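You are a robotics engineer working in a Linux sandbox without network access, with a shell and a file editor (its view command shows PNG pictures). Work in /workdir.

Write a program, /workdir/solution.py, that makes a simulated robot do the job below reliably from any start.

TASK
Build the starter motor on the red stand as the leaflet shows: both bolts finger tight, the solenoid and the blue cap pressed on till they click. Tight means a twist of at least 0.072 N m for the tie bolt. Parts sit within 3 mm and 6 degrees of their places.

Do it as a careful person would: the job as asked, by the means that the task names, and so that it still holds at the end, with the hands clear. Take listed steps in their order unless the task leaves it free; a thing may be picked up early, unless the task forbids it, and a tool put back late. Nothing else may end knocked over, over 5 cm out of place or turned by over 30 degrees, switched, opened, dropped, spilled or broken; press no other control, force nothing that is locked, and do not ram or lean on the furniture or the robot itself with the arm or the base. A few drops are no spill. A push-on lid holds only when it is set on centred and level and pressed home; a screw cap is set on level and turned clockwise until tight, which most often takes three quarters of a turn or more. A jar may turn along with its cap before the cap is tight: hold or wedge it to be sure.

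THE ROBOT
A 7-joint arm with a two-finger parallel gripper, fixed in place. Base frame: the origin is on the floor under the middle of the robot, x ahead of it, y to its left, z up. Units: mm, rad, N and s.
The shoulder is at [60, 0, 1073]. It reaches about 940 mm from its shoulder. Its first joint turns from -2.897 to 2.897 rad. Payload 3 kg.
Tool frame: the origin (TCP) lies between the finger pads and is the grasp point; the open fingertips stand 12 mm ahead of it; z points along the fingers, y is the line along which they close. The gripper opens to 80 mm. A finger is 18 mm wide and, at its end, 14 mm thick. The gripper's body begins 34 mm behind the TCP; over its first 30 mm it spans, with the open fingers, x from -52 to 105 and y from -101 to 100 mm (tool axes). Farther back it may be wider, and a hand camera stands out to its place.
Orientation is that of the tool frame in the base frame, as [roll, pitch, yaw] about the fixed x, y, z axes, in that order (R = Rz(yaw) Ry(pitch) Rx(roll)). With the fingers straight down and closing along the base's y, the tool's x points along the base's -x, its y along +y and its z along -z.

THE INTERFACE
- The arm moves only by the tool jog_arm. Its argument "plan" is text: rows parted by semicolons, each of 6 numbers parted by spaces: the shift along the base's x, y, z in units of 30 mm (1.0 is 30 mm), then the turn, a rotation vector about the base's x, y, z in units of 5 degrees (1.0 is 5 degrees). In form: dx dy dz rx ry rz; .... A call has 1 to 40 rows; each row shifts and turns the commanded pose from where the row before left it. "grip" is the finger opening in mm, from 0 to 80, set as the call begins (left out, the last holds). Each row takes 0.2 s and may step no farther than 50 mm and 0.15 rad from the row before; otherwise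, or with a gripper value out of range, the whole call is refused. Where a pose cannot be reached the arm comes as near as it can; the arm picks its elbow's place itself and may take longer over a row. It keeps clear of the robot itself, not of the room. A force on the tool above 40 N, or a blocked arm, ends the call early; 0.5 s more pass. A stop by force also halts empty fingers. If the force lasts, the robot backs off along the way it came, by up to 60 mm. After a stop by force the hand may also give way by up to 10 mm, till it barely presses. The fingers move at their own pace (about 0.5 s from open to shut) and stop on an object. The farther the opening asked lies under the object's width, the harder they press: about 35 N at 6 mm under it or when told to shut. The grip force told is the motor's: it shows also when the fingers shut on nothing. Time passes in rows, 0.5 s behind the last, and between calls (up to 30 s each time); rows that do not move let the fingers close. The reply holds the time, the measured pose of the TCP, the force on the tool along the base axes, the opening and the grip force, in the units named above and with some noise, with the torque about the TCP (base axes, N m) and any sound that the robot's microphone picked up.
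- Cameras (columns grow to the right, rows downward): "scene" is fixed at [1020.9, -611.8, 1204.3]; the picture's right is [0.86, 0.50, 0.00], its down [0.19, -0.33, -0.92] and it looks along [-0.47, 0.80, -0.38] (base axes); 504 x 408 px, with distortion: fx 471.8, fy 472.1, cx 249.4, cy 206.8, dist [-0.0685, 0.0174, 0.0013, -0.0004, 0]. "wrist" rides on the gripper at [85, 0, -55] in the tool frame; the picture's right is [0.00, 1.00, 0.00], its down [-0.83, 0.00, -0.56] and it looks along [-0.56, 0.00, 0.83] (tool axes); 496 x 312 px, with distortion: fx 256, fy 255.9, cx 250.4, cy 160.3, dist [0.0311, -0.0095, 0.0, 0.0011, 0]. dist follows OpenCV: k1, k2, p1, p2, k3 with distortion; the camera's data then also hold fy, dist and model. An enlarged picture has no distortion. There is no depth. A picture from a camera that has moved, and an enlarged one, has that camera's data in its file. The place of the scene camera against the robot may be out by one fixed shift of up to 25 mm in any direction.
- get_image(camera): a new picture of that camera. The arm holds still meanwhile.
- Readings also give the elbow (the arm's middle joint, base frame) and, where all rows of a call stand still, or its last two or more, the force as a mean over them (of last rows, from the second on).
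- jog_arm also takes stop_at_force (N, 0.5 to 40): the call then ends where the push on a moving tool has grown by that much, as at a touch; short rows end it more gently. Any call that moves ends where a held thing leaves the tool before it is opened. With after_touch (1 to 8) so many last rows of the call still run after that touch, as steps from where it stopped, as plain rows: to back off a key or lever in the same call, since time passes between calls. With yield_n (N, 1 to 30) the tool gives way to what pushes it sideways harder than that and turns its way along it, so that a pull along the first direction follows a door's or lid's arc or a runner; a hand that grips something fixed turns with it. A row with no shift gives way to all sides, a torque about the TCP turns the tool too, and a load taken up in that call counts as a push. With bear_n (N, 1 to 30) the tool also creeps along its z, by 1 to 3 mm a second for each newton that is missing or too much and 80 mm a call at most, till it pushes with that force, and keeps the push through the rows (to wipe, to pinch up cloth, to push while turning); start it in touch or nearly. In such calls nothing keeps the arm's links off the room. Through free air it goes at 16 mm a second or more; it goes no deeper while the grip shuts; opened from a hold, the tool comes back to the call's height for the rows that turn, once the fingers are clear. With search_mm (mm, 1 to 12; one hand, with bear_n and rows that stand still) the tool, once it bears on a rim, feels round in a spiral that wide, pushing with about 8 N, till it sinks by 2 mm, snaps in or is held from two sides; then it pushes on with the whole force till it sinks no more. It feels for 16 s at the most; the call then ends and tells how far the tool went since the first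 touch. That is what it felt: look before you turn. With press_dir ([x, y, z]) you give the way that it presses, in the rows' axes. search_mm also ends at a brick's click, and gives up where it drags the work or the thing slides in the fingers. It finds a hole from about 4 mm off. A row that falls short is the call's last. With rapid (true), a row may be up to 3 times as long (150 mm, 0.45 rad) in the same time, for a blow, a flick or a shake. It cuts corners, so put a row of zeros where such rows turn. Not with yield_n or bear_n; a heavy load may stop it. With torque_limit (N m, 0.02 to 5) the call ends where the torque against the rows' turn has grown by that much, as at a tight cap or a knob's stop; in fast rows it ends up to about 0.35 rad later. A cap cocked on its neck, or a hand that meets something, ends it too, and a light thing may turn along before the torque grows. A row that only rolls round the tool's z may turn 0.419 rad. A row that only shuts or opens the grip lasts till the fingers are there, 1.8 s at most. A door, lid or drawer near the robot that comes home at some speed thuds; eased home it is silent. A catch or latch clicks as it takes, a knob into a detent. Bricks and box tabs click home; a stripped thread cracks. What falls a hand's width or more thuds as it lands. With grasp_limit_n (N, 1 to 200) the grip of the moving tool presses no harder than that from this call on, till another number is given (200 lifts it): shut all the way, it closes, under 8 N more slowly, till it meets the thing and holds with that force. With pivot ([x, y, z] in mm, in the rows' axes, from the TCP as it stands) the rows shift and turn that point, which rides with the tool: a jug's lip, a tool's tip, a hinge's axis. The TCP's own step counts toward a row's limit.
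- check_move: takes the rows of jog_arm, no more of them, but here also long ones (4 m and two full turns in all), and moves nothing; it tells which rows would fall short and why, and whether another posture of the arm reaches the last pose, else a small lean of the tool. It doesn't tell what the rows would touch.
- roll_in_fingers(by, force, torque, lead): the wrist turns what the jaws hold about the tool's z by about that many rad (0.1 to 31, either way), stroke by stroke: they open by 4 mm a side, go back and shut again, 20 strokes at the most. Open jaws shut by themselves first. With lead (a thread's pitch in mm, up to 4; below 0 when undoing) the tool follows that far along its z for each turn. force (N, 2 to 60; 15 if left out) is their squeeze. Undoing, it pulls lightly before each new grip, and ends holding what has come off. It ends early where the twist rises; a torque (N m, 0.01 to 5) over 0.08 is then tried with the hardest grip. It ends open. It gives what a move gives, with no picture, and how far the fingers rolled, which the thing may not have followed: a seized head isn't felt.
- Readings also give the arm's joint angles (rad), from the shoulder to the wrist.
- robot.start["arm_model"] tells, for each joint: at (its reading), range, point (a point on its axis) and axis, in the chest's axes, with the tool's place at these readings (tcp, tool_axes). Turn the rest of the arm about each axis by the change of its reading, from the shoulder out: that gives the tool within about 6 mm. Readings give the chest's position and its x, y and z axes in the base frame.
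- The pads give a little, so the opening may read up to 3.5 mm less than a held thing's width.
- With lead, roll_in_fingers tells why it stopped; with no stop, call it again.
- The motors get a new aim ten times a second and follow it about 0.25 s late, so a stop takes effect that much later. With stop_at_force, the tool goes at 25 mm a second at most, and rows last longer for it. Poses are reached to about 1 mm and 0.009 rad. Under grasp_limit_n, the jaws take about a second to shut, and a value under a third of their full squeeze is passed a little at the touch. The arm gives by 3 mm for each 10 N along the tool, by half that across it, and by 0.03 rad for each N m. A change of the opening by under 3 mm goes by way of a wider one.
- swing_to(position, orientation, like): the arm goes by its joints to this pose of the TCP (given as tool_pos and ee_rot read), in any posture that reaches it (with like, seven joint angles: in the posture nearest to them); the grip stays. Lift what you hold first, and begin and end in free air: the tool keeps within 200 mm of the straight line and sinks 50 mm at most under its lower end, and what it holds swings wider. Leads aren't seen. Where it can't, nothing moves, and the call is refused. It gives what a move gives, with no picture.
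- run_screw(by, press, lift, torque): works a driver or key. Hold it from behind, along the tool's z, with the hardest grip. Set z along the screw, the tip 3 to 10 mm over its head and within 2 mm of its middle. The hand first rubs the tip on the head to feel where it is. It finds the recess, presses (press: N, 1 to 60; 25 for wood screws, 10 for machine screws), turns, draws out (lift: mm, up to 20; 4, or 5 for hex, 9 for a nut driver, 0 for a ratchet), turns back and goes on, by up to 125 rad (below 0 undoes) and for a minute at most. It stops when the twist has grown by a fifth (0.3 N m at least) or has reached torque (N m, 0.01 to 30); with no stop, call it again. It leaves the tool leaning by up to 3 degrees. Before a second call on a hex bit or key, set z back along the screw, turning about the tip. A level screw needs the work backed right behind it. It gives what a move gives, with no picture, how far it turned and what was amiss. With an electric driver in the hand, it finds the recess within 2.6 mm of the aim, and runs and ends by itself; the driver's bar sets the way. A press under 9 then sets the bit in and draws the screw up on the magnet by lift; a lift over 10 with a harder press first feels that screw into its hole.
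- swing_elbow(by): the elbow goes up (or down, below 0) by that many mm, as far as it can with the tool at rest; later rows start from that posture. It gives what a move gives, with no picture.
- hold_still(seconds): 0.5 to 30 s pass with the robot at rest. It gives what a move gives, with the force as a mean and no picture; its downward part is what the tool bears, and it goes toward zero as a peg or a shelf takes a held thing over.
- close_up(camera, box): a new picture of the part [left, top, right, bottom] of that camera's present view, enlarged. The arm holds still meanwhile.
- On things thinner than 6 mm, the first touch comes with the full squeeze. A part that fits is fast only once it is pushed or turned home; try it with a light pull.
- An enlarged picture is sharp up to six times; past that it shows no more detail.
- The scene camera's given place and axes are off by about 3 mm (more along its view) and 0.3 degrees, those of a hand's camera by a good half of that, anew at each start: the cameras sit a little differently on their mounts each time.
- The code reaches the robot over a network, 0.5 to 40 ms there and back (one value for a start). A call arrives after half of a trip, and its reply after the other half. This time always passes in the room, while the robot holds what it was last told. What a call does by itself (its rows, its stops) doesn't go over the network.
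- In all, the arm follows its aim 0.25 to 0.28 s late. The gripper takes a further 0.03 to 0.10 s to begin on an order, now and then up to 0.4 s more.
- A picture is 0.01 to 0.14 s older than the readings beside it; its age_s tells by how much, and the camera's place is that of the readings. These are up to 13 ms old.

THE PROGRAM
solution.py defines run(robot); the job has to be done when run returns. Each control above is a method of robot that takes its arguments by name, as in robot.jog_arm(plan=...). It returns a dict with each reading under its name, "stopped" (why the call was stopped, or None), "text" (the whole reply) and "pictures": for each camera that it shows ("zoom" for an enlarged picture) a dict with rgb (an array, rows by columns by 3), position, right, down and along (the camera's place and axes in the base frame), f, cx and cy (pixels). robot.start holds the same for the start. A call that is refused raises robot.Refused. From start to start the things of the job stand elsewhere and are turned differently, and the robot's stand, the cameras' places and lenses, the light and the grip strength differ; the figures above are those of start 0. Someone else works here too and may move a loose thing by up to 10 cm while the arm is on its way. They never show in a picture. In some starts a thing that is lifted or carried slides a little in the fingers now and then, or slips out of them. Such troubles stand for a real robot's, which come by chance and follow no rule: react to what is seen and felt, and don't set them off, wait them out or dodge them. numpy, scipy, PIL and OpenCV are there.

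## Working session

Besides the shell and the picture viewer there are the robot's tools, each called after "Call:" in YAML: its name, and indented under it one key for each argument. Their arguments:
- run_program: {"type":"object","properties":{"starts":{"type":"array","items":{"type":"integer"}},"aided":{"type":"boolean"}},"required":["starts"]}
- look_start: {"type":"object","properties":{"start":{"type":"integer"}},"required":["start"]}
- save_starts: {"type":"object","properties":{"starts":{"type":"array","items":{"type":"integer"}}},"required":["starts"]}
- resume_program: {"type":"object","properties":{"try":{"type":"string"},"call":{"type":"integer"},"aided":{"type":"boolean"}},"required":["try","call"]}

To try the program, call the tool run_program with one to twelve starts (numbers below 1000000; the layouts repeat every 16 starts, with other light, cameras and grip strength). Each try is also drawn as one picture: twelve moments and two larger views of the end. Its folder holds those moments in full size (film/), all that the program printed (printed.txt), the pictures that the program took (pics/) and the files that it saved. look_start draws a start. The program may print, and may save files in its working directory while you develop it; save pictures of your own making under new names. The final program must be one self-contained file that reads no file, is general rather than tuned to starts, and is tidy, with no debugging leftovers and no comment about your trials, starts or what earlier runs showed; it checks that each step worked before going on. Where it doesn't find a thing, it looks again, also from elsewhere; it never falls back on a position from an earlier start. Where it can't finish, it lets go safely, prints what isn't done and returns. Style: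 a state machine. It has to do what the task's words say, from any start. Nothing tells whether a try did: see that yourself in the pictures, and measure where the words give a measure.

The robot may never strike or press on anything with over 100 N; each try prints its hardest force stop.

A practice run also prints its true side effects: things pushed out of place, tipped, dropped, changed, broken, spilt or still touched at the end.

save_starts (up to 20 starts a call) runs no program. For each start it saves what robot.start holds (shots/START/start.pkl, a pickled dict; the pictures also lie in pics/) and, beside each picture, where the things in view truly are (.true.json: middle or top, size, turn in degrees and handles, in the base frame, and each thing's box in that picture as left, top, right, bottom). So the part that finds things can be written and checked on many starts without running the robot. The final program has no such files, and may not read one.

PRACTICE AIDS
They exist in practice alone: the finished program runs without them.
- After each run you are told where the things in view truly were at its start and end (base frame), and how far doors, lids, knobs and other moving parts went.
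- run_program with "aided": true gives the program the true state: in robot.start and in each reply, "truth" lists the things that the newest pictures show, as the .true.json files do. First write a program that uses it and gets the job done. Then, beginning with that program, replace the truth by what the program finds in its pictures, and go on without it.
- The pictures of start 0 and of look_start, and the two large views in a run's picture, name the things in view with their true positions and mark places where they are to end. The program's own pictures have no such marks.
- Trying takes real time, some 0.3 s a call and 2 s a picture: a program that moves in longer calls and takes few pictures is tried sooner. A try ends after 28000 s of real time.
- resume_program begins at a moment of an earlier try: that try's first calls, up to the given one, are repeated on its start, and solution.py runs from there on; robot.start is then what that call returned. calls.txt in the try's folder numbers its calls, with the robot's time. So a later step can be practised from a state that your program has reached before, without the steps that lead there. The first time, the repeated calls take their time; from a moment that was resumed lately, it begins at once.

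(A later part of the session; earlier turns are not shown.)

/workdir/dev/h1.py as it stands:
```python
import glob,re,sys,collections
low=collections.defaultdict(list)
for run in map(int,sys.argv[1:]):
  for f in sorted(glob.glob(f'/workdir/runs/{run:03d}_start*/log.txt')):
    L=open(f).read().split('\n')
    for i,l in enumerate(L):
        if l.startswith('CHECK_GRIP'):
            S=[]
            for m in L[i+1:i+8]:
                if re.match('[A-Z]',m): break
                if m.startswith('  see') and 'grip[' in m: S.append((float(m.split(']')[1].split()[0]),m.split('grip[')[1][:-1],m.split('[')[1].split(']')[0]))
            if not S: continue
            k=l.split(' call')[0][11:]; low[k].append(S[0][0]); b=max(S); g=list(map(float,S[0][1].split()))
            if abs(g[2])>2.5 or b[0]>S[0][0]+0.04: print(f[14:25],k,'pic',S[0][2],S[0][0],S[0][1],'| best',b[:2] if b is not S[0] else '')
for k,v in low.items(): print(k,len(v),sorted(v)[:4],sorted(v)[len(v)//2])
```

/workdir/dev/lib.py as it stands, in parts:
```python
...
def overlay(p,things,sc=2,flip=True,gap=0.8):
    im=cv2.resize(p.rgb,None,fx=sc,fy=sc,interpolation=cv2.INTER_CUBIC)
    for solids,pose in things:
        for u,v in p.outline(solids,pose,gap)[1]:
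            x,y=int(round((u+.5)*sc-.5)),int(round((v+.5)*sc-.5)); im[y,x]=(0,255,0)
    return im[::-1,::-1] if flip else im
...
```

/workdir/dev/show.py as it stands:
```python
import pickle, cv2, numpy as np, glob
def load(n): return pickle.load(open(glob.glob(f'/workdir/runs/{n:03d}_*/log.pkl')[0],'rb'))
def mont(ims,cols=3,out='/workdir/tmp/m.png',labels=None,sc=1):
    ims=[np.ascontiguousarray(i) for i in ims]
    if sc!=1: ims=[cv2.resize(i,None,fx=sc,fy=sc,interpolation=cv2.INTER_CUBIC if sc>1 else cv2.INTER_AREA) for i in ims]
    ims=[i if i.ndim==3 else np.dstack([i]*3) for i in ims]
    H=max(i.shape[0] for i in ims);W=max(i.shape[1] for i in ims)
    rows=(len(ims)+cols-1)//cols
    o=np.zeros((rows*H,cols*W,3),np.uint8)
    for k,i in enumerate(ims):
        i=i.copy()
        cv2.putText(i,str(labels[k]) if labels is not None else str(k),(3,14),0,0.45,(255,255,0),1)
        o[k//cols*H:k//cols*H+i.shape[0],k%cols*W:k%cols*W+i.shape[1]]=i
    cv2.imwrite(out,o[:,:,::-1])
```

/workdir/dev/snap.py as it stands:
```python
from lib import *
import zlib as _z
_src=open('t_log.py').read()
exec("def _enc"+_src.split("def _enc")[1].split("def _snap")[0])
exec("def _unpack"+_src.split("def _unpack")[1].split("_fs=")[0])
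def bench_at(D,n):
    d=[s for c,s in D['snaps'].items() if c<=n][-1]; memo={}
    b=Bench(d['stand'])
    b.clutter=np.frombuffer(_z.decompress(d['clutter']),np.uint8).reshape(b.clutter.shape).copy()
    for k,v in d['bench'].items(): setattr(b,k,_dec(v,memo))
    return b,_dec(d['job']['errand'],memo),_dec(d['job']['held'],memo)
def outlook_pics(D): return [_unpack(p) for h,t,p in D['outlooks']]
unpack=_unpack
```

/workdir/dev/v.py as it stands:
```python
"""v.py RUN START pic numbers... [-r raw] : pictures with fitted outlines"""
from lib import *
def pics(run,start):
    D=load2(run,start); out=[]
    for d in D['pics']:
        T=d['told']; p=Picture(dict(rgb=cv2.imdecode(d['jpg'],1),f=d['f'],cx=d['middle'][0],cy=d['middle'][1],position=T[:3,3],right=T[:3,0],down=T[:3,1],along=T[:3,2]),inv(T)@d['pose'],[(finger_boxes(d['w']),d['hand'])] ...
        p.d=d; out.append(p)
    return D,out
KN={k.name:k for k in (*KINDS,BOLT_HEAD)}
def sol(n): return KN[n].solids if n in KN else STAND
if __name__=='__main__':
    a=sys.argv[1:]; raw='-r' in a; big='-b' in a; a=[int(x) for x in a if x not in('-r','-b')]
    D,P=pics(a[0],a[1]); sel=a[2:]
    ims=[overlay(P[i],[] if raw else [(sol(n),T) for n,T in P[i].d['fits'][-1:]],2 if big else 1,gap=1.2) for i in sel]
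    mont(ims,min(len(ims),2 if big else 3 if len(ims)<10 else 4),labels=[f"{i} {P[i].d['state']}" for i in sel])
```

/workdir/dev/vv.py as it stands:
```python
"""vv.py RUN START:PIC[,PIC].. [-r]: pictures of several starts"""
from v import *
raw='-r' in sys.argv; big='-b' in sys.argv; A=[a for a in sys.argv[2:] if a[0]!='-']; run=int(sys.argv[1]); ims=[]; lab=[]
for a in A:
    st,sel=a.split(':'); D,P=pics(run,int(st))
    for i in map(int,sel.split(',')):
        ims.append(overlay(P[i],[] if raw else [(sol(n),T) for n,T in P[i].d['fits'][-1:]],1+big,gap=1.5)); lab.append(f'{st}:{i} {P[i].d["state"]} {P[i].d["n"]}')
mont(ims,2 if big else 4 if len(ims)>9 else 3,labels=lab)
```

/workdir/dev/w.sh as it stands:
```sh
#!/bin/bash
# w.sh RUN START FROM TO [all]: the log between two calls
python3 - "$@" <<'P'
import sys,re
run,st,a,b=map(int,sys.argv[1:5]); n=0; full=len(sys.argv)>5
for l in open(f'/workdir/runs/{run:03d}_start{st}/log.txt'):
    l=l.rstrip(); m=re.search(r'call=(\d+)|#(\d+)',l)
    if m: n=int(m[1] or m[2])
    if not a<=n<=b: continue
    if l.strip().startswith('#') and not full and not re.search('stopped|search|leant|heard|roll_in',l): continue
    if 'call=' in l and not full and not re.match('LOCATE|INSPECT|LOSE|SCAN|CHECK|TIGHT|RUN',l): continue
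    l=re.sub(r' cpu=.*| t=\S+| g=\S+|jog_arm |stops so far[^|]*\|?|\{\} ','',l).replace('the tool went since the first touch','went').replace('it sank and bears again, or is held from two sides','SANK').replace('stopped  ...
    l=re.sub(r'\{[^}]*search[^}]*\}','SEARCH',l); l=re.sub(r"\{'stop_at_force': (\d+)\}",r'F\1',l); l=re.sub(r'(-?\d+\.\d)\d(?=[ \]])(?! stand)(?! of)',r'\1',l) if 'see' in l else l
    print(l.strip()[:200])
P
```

```bash
cd /workdir/dev; python3 vv.py 33 97:120,121 103:74,75,76,77; ./w.sh 33 96 384 470 | cut -c1-200 | head -30
```

```text
AGAIN HARNESS drops brush ring at row 34/38 stand [  2. -43. 219.]
#389 2 {'grip': 54.7} p=[568.0, 261.3, 980.6] F=[-0.3, -0.2, -0.3] w=54.7 heard: thud, thud
#390 2 {'grip': 0.0} p=[568.0, 261.2, 980.7] F=[0.4, 0.8, -0.6] w=0.4 heard: thud
LOSE brush ring call=390
best 78 1.50 stand[-0.00 0.00 183.00 0.00 0.00 180.00] lean 0 of 1.50/0
AGAIN the part was lost
SCAN brush ring call=392
leads [(1.5, [0, 0, 191], 0), (1.5, [415, -164, 8], 0), (0.71, [-35, 40, 55], 0), (0.57, [-50, -30, 55], 0), (0.53, [-280, 55, 65], 0)]
best 78 1.50 stand[-0.00 0.00 183.00 0.00 0.00 180.00] lean 0 of 1.50/0
best 80 0.04 stand[7.00 -1.57 157.58 -8.53 -44.33 -7.68] lean 45 of 0.01/39 0.00/0 -0.01/87 -0.05/93
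best 80 1.50 stand[414.98 -164.14 -0.08 -0.00 0.00 49.89] lean 0 of
best 82 0.00 stand[414.98 -164.14 7.92 -0.00 -0.00 45.17] lean 0 of -0.07/113 -0.09/88 -0.10/88 -0.12/92
SCAN brush ring call=412
leads [(1.5, [0, 0, 191], 0), (1.5, [415, -164, 8], 0), (0.71, [-35, 40, 55], 0), (0.57, [-50, -30, 55], 0), (0.53, [-280, 55, 65], 0)]
SCAN brush ring call=422
leads [(1.5, [0, 0, 191], 0), (1.5, [415, -164, 8], 0), (0.94, [-285, 65, 55], 0), (0.71, [-35, 40, 55], 0), (0.64, [-335, 85, 5], 0)]
SCAN brush ring call=432
leads [(1.5, [0, 0, 191], 0), (1.5, [415, -164, 8], 0), (1.24, [-35, 25, 65], 0), (0.94, [-285, 65, 55], 0), (0.71, [-35, 40, 55], 0)]
SCAN brush ring call=443
leads [(1.5, [0, 0, 191], 0), (1.5, [415, -164, 8], 0), (1.27, [-290, 65, 65], 0), (1.24, [-35, 25, 65], 0), (0.94, [-285, 65, 55], 0)]
SCAN brush ring call=454
leads [(1.5, [0, 0, 191], 0), (1.5, [415, -164, 8], 0), (1.27, [-290, 65, 65], 0), (1.24, [-35, 25, 65], 0), (0.94, [-285, 65, 55], 0)]
SCAN brush ring call=466
leads [(1.5, [0, 0, 191], 0), (1.5, [415, -164, 8], 0), (1.27, [-290, 65, 65], 0), (1.24, [-35, 25, 65], 0), (0.94, [-285, 65, 55], 0)]
```

View /workdir/tmp/m.png

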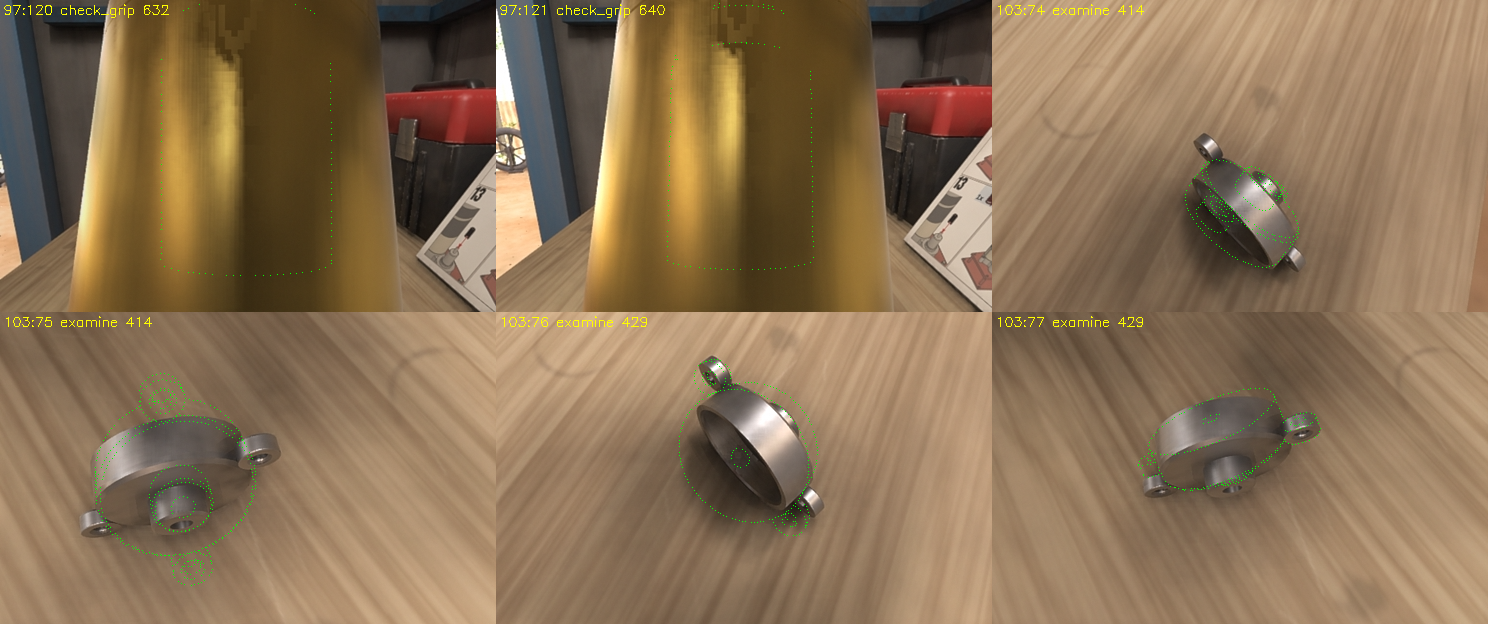

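```bash
cd /workdir/dev; ls ../runs/033_start97/film | tr '\n' ' '; ./w.sh 33 97 676 690 a | cut -c1-190; python3 - <<'E'
from lib import *
fs=sorted(glob.glob('/workdir/runs/033_start97/film/*'))
ims=[cv2.imread(f)[...,::-1] for f in fs[-4:-2]]
print([i.shape for i in ims],fs[-4:])
from v import *
D,P=pics(33,97)
ims=[cv2.resize(i,(496,int(496*i.shape[0]/i.shape[1])))[:312] for i in ims]
ims+=[overlay(P[i],[(sol(n),T) for n,T in P[i].d['fits'][:1]],1) for i in (119,123,124,125)]
mont(ims,3)
E
```

```text
00_0s.png 01_43s.png 02_92s.png 03_183s.png 04_265s.png 05_372s.png 06_633s.png 07_901s.png 08_1157s.png 09_1366s.png 10_1681s.png 11_1942s.png #676 4 SEARCH p=[680.1, 26.3, 874.1] F=[0.1, 1.5, 3.3] w=6.1 went: [0.3, -1.8, 0.1]
#677 14 t=1911.1 p=[679.6, 25.4, 922.5] F=[-0.8, -0.3, -4.3] w=6.1
AGAIN the part would not go in
PUT_BACK solenoid can call=677
CARRY solenoid can call=677
#678 40 t=1921.2 p=[584.7, -325.9, 803.8] F=[1.0, 1.0, -0.3] w=6.1
#679 3 t=1922.3 p=[545.1, -318.7, 804.0] F=[1.3, -0.5, -0.7] w=6.1
#680 swing_elbow 1 {'by': 200} p=[545.1, -318.7, 804.0] F=[1.1, -0.3, 0.1] w=6.1 out of reach, approached as far as the arm can: row 1
#681 4 t=1924.5 p=[542.3, -315.6, 803.9] F=[-1.2, 1.1, -2.1] w=6.1
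CHECK_GRIP solenoid can call=681
see [125] 0.08 stand[399.3 -137.7 8.1 -0.6 0.1 -1.0] grip[2.6 -0.0 2.8 0.0 -0.3 -0.0]
see [125] 0.13 stand[416.1 -138.9 11.9 -0.7 -22.7 -0.8] grip[-0.4 0.8 4.8 -0.0 22.6 0.0]
see [125] 0.13 stand[414.9 -138.9 11.3 -0.7 -20.9 -0.8] grip[-0.1 0.8 4.6 -0.0 20.8 0.0]
see [125] 0.09 stand[419.3 -138.7 18.7 -0.6 -26.3 -0.7] grip[-3.8 0.7 0.4 0.0 26.2 0.0]
see [125] 0.12 stand[417.6 -138.8 11.6 -0.6 -24.5 -0.8] grip[0.1 0.7 5.4 0.0 24.3 0.0]
INSERT solenoid can call=682
#683 4 t=1927.3 p=[542.3, -314.5, 803.8] F=[-0.9, 4.0, 5.6] w=6.1
#684 4 t=1928.6 p=[542.4, -315.1, 803.8] F=[-0.8, 2.6, 3.7] w=6.1
#685 4 t=1929.9 p=[542.4, -315.2, 803.8] F=[-2.1, 2.9, 4.1] w=6.1
#686 10 F8 p=[542.2, -316.8, 803.9] F=[-1.4, -0.5, -1.2] w=6.1 row 4: TOUCH
RELEASE solenoid can call=686
#687 2 {'grip': 60.0} p=[542.1, -316.1, 804.1] F=[-0.1, -0.4, 0.1] w=60.2
#688 14 t=1935.9 p=[542.1, -316.2, 854.3] F=[0.4, 0.0, 0.3] w=60.2
CHOOSE solenoid can call=688
LET_GO solenoid can call=688
#689 2 {'grip': 70.2} p=[542.1, -316.1, 854.3] F=[0.8, -0.1, -0.4] w=69.9
#690 25 t=1942.3 p=[540.7, -315.3, 1072.0] F=[0.2, 0.3, -0.7] w=69.9
AGAIN GAVE UP the part would not go in
END left=2 call=690
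[(400, 640, 3), (400, 640, 3)] ['/workdir/runs/033_start97/film/08_1157s.png', '/workdir/runs/033_start97/film/09_1366s.png', '/workdir/runs/033_start97/film/10_1681s.png', '/workdir/runs/033_start97/film/11_1942s.png']
```

View /workdir/tmp/m.png

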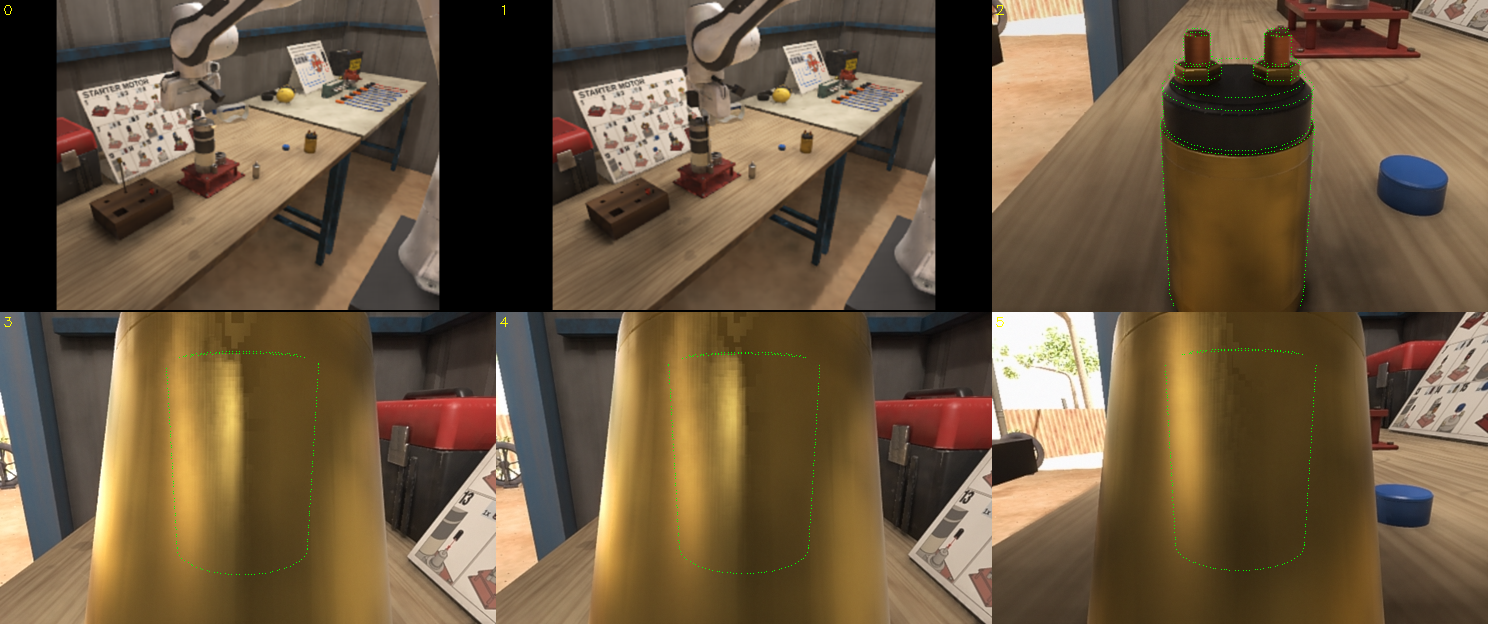

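```bash
cd /workdir/dev; ./w.sh 33 102 330 366 a | cut -c1-190 | grep -v "^#.* 4 t=" | head -50; python3 - <<'E'
from lib import *
a=cv2.imread('/workdir/runs/033_start96/film.png'); print(a.shape)
cv2.imwrite('/workdir/tmp/m.png',a[-a.shape[0]*2//5:])
E
```

```text
#330 27 {'grip': 80.0} p=[884.4, -160.3, 919.1] F=[-0.3, 0.4, 0.6] w=79.9
#332 30 {'grip': 80.0} p=[859.3, -196.2, 913.6] F=[-0.2, -0.3, -0.4] w=79.9
best 58 0.62 stand[153.79 216.21 30.90 -179.92 88.70 -44.80] lean 91 of 0.39/84 0.36/90 0.35/90 0.00/0
CHOOSE field yoke call=333
LOCATE field yoke call=333
#334 4 {'grip': 80.0} p=[864.5, -200.1, 908.7] F=[-0.4, 0.1, 0.3] w=79.9
see [59] 0.62 stand[153.6 216.4 30.0 -179.4 89.8 -44.1]
APPROACH field yoke call=335
field yoke cost 101.3 tilt 115 lean 32>32 partlean 90>90 w61 z3 open 69 skew 0,0 PARK
#336 12 {'grip': 69.0} p=[892.9, -210.3, 852.9] F=[-1.2, -0.1, 0.4] w=68.8
#337 6 {'grip': 69.0, 'stop_at_force': 8} p=[894.2, -211.3, 837.5] F=[0.4, -0.5, -1.2] w=68.8
see [60] 0.61 stand[153.8 216.6 29.7 -1.1 89.9 134.3]
TAKE field yoke call=338
#341 19 F5 p=[894.3, -211.4, 781.2] F=[0.5, -0.5, -0.5] w=68.8
#342 2 {'grip': 0.0} p=[893.0, -212.5, 783.8] F=[-7.3, 0.4, 4.3] w=62.0
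CARRY field yoke call=342
#343 34 t=768.5 p=[895.6, -213.3, 821.9] F=[-0.9, 1.1, 1.8] w=0.0 row 5: the held thing left the tool; RESET
LOSE field yoke call=343
#344 2 {'grip': 10.0} p=[895.2, -213.1, 817.6] F=[0.5, -0.8, -0.5] w=9.8
#345 9 t=772.0 p=[894.5, -212.5, 856.8] F=[-1.3, 0.2, 0.6] w=9.8
best 60 99.00 stand[153.80 216.62 29.76 -1.11 89.92 134.36] lean 90 of 1.50/90
AGAIN the part was lost
EXAMINE field yoke call=345
best 60 99.00 stand[153.80 216.62 29.76 -1.11 89.92 134.36] lean 90 of 1.50/90
#347 20 {'grip': 80.0} p=[874.3, -158.8, 914.1] F=[0.2, 0.1, 0.3] w=80.0
#349 18 {'grip': 80.0} p=[866.7, -218.1, 912.8] F=[0.2, -0.1, 0.2] w=80.0
best 62 0.53 stand[156.42 212.37 29.13 -0.60 89.60 126.42] lean 90 of 0.45/91 0.43/94 0.32/87 0.00/0
#351 28 {'grip': 80.0} p=[887.0, -171.1, 918.6] F=[-0.3, 0.0, 1.2] w=80.0
#353 30 {'grip': 80.0} p=[861.8, -202.5, 913.3] F=[0.0, -0.2, -1.0] w=80.0
best 64 0.59 stand[156.44 212.42 29.57 -0.45 89.75 126.53] lean 90 of 0.43/91 0.35/81 0.24/89 0.00/0
CHOOSE field yoke call=354
LOCATE field yoke call=354
#355 33 {'grip': 80.0} p=[876.1, -188.2, 912.9] F=[-0.1, 0.7, 0.4] w=80.0
see [65] 0.76 stand[156.7 212.4 30.0 -179.2 89.8 -51.9]
APPROACH field yoke call=356
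field yoke cost 72.6 tilt 125 lean 42>42 partlean 90>90 w60 z-4 open 66.0 skew 0,0 PARK
#357 40 {'grip': 66.0} p=[887.6, -216.6, 888.7] F=[0.2, 0.2, -0.3] w=65.9
#358 16 {'grip': 66.0} p=[891.2, -224.3, 882.0] F=[0.8, 0.2, -0.8] w=65.9
#359 swing_elbow 1 {'by': 200} p=[891.5, -224.2, 882.9] F=[-0.5, -0.2, 0.3] w=65.9 out of reach, approached as far as the arm can: row 1
#360 10 {'grip': 66.0, 'stop_at_force': 8} p=[887.4, -223.4, 848.4] F=[-0.2, -1.2, -1.0] w=65.9
see [66] 0.71 stand[156.6 212.3 30.2 -179.6 89.7 -52.4]
TAKE field yoke call=361
#363 25 F5 p=[888.1, -223.5, 809.1] F=[0.8, -0.1, -0.5] w=65.9 row 13: TOUCH
BACK_OFF field yoke call=363
#364 2 {'grip': 66.0} p=[888.4, -222.5, 808.9] F=[-1.1, 0.0, 0.9] w=65.9
#365 10 t=873.0 p=[888.0, -222.7, 849.8] F=[-0.3, -1.0, 0.5] w=65.9
AGAIN the part could not be gripped
LOCATE field yoke call=365
(1000, 1280, 3)
```

View /workdir/tmp/m.png

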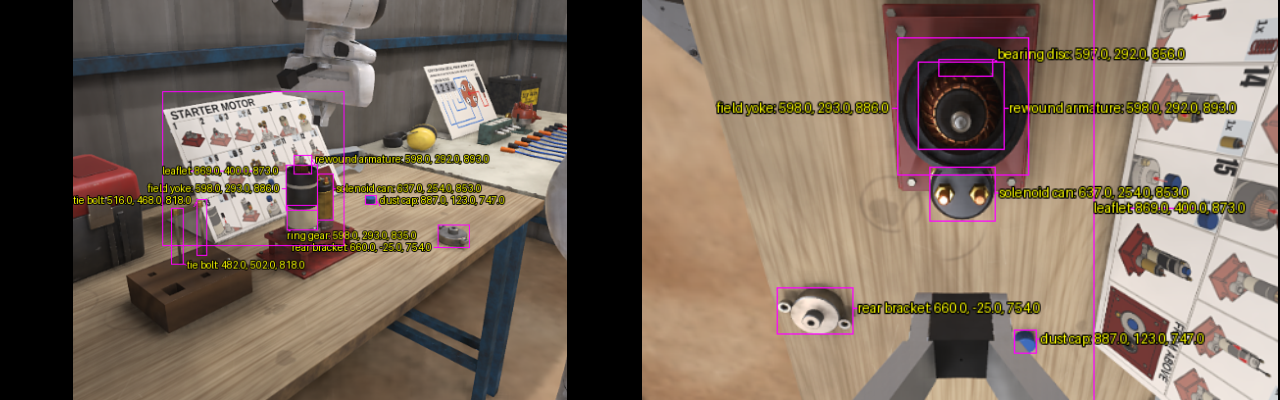

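```bash
cd /workdir/dev; python3 h1.py 30 31 33 | cut -c1-200 | tail -32; grep -h "tip moved" ../runs/033_*/log.txt | tr -d '\n'; echo; ./w.sh 33 103 108 132 a | cut -c1-170 | grep -v "^#.* 4 t="; cat mkex.py e1.py
```

```text
033_start10 return spring pic 137 0.65 2.32 0.58 2.85 3.89 -0.22 4.60 | best 
033_start10 ring gear pic 41 0.79 -0.72 0.86 -2.77 -0.01 0.56 -0.01 | best 
033_start10 bearing disc pic 56 0.31 1.37 0.63 0.05 -0.01 0.15 -0.04 | best (0.69, '0.13 -0.02 1.40 -0.77 -1.97 0.44')
033_start10 brush ring pic 102 0.37 0.65 0.90 1.09 0.02 0.26 -0.12 | best (0.44, '-3.67 0.10 4.70 0.06 -1.74 -0.19')
033_start10 return spring pic 164 0.37 -7.27 1.05 8.47 7.65 0.66 -9.17 | best (0.43, '3.69 -0.28 1.93 -2.54 -13.15 2.24')
033_start10 brush ring pic 75 0.4 0.71 0.62 0.02 -0.03 -0.02 0.16 | best (0.54, '-1.05 0.30 1.00 -0.35 0.42 -0.28')
033_start10 planet gear pic 24 0.55 -0.09 0.13 3.38 -0.02 0.21 0.08 | best 
033_start10 rear bracket pic 87 0.31 1.05 -1.19 1.94 -3.18 0.04 -4.99 | best (0.6, '0.34 -0.66 4.22 -1.28 2.81 -2.90')
033_start10 solenoid core pic 130 0.54 -1.53 0.18 2.69 -0.01 0.06 -0.00 | best 
033_start97 return spring pic 115 0.48 -4.29 -0.10 5.21 2.00 -0.08 -2.25 | best 
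033_start97 solenoid can pic 120 0.07 3.61 1.45 4.04 -0.04 -0.31 0.00 | best (0.15, '5.20 -0.07 -1.91 -0.00 17.08 -0.00')
033_start97 solenoid can pic 121 0.11 3.25 1.01 3.62 -0.03 -0.32 0.00 | best (0.18, '2.98 1.60 9.42 -0.00 15.24 -0.08')
033_start97 solenoid can pic 122 0.09 2.44 0.28 2.66 -0.01 -0.35 0.00 | best (0.13, '5.33 1.23 12.28 -0.23 20.25 0.22')
033_start97 solenoid can pic 123 0.15 2.97 1.26 3.30 0.01 -0.35 -0.01 | best (0.16, '9.67 0.25 6.14 -0.03 20.45 0.04')
033_start97 solenoid can pic 124 0.13 3.01 0.78 3.36 0.03 -0.35 -0.01 | best (0.18, '1.58 1.35 7.97 0.01 9.88 -0.05')
033_start97 solenoid can pic 125 0.08 2.60 -0.05 2.86 0.03 -0.33 -0.01 | best (0.13, '-0.49 0.86 4.85 -0.01 22.62 0.04')
033_start98 planet carrier pic 14 0.22 0.42 0.04 12.78 0.01 -0.12 0.00 | best (0.64, '-2.23 0.15 12.51 -0.82 -21.25 0.16')
033_start98 field yoke pic 87 0.2 8.03 -1.06 6.99 -0.01 0.10 0.02 | best (0.81, '1.82 0.19 4.11 -0.22 -18.99 0.21')
pinion drive 36 [0.4, 0.4, 0.56, 0.57] 0.65
solenoid core 34 [0.54, 0.54, 0.54, 0.56] 0.66
return spring 27 [0.37, 0.48, 0.48, 0.49] 0.59
solenoid can 39 [0.07, 0.08, 0.09, 0.11] 0.68
planet carrier 31 [0.18, 0.18, 0.22, 0.28] 0.64
planet gear 80 [0.37, 0.38, 0.44, 0.51] 0.63
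ring gear 28 [0.5, 0.53, 0.66, 0.68] 0.74
bearing disc 33 [0.28, 0.31, 0.38, 0.45] 0.66
armature 24 [0.4, 0.42, 0.43, 0.44] 0.5
field yoke 23 [0.2, 0.58, 0.64, 0.64] 0.68
brush ring 24 [0.31, 0.35, 0.37, 0.4] 0.52
rear bracket 24 [0.31, 0.57, 0.6, 0.63] 0.68
tie bolt 46 [0.31, 0.4, 0.41, 0.44] 0.59
blue cap 19 [0.58, 0.66, 0.68, 0.69] 0.71
  tip moved [ 2.37  1.11 -0.03]  tip moved [ 2.36  1.1  -0.01]  tip moved [ 1.55  0.26 -0.  ]  tip moved [ 4.02  1.42 -0.07]  tip moved [ 0.31  0.73 -0.  ]  tip moved [-0.1   0.26 -0.  ]  tip moved [ 1.75  0.18 -0.01]  tip moved [ 1.33  0.26 -0.01]  tip moved [-0.52 -0.05 -0.  ]  tip moved [ 1.75  0.41 -0.01]  tip moved [ 1.76  0.57 -0.01]  tip moved [0.94 0.96 0.  ]
#110 16 F5 p=[413.2, 752.3, 791.2] F=[-0.4, -0.2, 0.5] w=56.3
#111 2 {'grip': 0.0} p=[413.1, 752.3, 791.2] F=[0.3, 0.0, -0.5] w=41.2
CARRY planet carrier call=111
#112 21 t=205.2 p=[422.5, 542.8, 894.0] F=[0.6, 0.0, -1.0] w=41.2
CHECK_GRIP planet carrier call=113
see [14] 0.29 stand[-0.8 1.2 98.1 0.0 0.1 122.7] grip[0.3 1.0 0.6 -0.5 0.2 -2.8]
see [14] 0.28 stand[3.8 -4.9 92.3 0.0 13.7 119.9] grip[-2.5 0.0 8.3 0.0 13.7 -0.0]
see [14] 0.28 stand[-0.7 3.2 96.3 -0.1 0.2 119.9] grip[-1.0 0.2 2.7 0.2 0.2 -0.0]
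see [14] 0.25 stand[-0.4 2.4 95.5 -0.0 2.0 117.0] grip[-1.7 0.1 3.7 0.6 2.1 2.8]
see [14] 0.23 stand[-3.4 8.2 96.4 -0.1 -2.6 116.9] grip[-4.2 0.1 3.2 0.7 -2.5 2.8]
INSERT planet carrier call=114
#119 32 F8 p=[421.7, 540.6, 881.0] F=[-0.2, -0.6, -0.2] w=41.2 row 11: TOUCH
#120 6 t=218.6 p=[421.5, 541.0, 880.9] F=[0.5, -1.0, 6.9] w=41.2
#121 5 t=220.2 p=[420.5, 540.4, 880.9] F=[-1.1, 0.2, 0.2] w=41.2
#122 4 SEARCH p=[416.8, 542.8, 867.0] F=[0.8, -0.2, 1.8] w=41.2 went: [-3.7, 2.3, -14.1] | row 4: SANK; RESET
#123 8 t=231.7 p=[418.4, 542.2, 891.1] F=[-0.2, -0.2, -2.3] w=41.2
AGAIN the part would not go in
CHECK_GRIP planet carrier call=123
see [15] 0.28 stand[-4.0 -1.1 100.3 -0.0 -0.8 116.7] grip[0.1 1.4 -0.0 0.1 0.2 0.3]
see [15] 0.28 stand[-9.0 9.0 103.3 0.0 -11.9 117.1] grip[-1.7 1.1 -1.4 -0.0 -10.7 0.0]
see [15] 0.29 stand[-4.1 0.6 101.4 -0.5 -3.3 117.0] grip[0.5 1.1 -1.0 0.5 -2.2 0.0]
see [15] 0.26 stand[-6.5 4.7 102.5 -0.9 -7.4 123.0] grip[-0.7 1.0 -1.5 -0.1 -6.4 -5.8]
see [15] 0.27 stand[-8.4 7.6 102.0 -0.4 -9.6 119.9] grip[-2.0 1.2 -0.5 -0.1 -8.5 -2.7]
INSERT planet carrier call=124
#127 32 F8 p=[422.0, 541.7, 880.9] F=[-0.2, -0.7, 1.4] w=41.2 row 11: TOUCH
#128 6 t=241.1 p=[422.0, 541.5, 880.8] F=[-1.5, 0.4, 6.3] w=41.2
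#129 5 t=242.6 p=[422.0, 541.8, 880.8] F=[0.1, -1.2, 3.3] w=41.2
#130 4 SEARCH p=[420.2, 542.5, 835.8] F=[0.0, -0.7, 1.4] w=41.2 went: [-1.7, 0.7, -45.1] | row 4: SANK; RESET
RELEASE planet carrier call=130
#131 2 {'grip': 48.0} p=[420.2, 542.5, 835.8] F=[1.3, 0.3, 0.1] w=47.9
#132 12 t=254.6 p=[420.2, 542.7, 878.7] F=[0.0, 0.3, -0.2] w=47.9
INSPECT planet carrier call=132
"""collects all examine cases -> ../tmp/ex/*.pkl"""
from v import *
from snap import *
import os,re
os.makedirs('../tmp/ex',exist_ok=True)
for run in map(int,sys.argv[1:]):
  for d in sorted(glob.glob(f'/workdir/runs/{run:03d}_start*')):
    s=int(d.split('start')[1])
    try: D=load2(run,s)
    except Exception as e: print(d,e); continue
    by={}
    for p in D['pics']:
        if p['state']=='examine': by.setdefault(p['n'],[]).append(p)
    out=[]
    for n,ps in by.items():
        c=[c for c in D['snaps'] if c<n][-1]; nxt=[x for k,x in D['snaps'].items() if k>=n]
        b,e,h=bench_at(D,c); acc=None
        if nxt and nxt[0]['state'] not in('examine','scan','survey'):
            b2,e2,_=bench_at(D,[k for k in D['snaps'] if k>=n][0])
            new=[t for t in b2.loose if t.kind is e.part.kind and all(norm(t.pose-o.pose)>1e-3 for o in b.loose)]
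            acc=new[0].pose if new else None
        pickle.dump(dict(snaps={0:D['snaps'][c]},pics=ps,acc=acc),open(f'../tmp/ex/{run}_{s}_{n:03d}.pkl','wb')); out.append(f'{n}{e.part.kind.name.split()[-1][:4]}{"+" if acc is not None else ""}')
    print(run,s,' '.join(out))
from exlib import *
ims=[];lab=[]
N=[a for a in sys.argv[1:] if '_' in a] or names()[int(sys.argv[1])::2]
for n in N:
    b,k,P,c,acc=load_case(n)
    if n.startswith('27') and len(N)>20 or n.startswith('30_74') and int(n[-3:])>660 or k is BOLT and n.startswith('27_48_4'): continue
    t0=time.time()
    for p in P: p.wipe_known_edges()
    best=b.find_stray(P,k,c,50); t1=time.time(); q=b.set_down(P,best)
    print(n,k.name.split()[-1][:4],f'{t1-t0:.0f}s {best.score:.2f} lean {lean_of(best.pose):.0f}',f'> {lean_of(q):.0f}' if q is not best.pose else '',apply(inv(b.stand),best.middle).round().astype(int).tolist(),'' if acc is None else f'| {least_likeness(P,k.solids,acc):.2f} d{norm(Thing(k,acc).middle-best.middle):.1f} lean {lean_of(acc):.0f}',flush=True)
    for p in P[:2]: ims.append(cv2.resize(overlay(p,[(k.solids,q)],1).copy(),None,fx=.6,fy=.6,interpolation=cv2.INTER_AREA)); lab.append(f'{n} {best.score:.2f}')
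if len(ims)<50: mont(ims,6,labels=lab)
```

```bash
cd /workdir; ls; wc -l src/*.py; cat dev/build.sh; cat dev/sub.py
```

```text
__pycache__
dev
pics
runs
shots
solution.py
src
start0
tmp
   266 src/a_geometry.py
   243 src/b_parts.py
   483 src/c_vision.py
   218 src/d_arm.py
   261 src/e_bench.py
   373 src/f_plan.py
   591 src/g_job.py
  2435 total
#!/bin/bash
# build.sh [tail file]: joins the sources (and a development tail) into solution.py
cd /workdir; cat src/[a-z]_*.py $@ > solution.py; python3 -m py_compile solution.py
def sub(f,a,b,n=1):
    f='/workdir/'+f; s=open(f).read(); assert s.count(a)>=1,(f,a); open(f,'w').write(s.replace(a,b) if n==0 else s.replace(a,b,n))
A,B,C,D,E,F,G=[f'src/{n}.py' for n in 'a_geometry b_parts c_vision d_arm e_bench f_plan g_job'.split()]
def between(f,a,b,new):
    f='/workdir/'+f; s=open(f).read(); i=s.index(a); j=s.index(b,i) if b else len(s); open(f,'w').write(s[:i]+new+s[j:])
```

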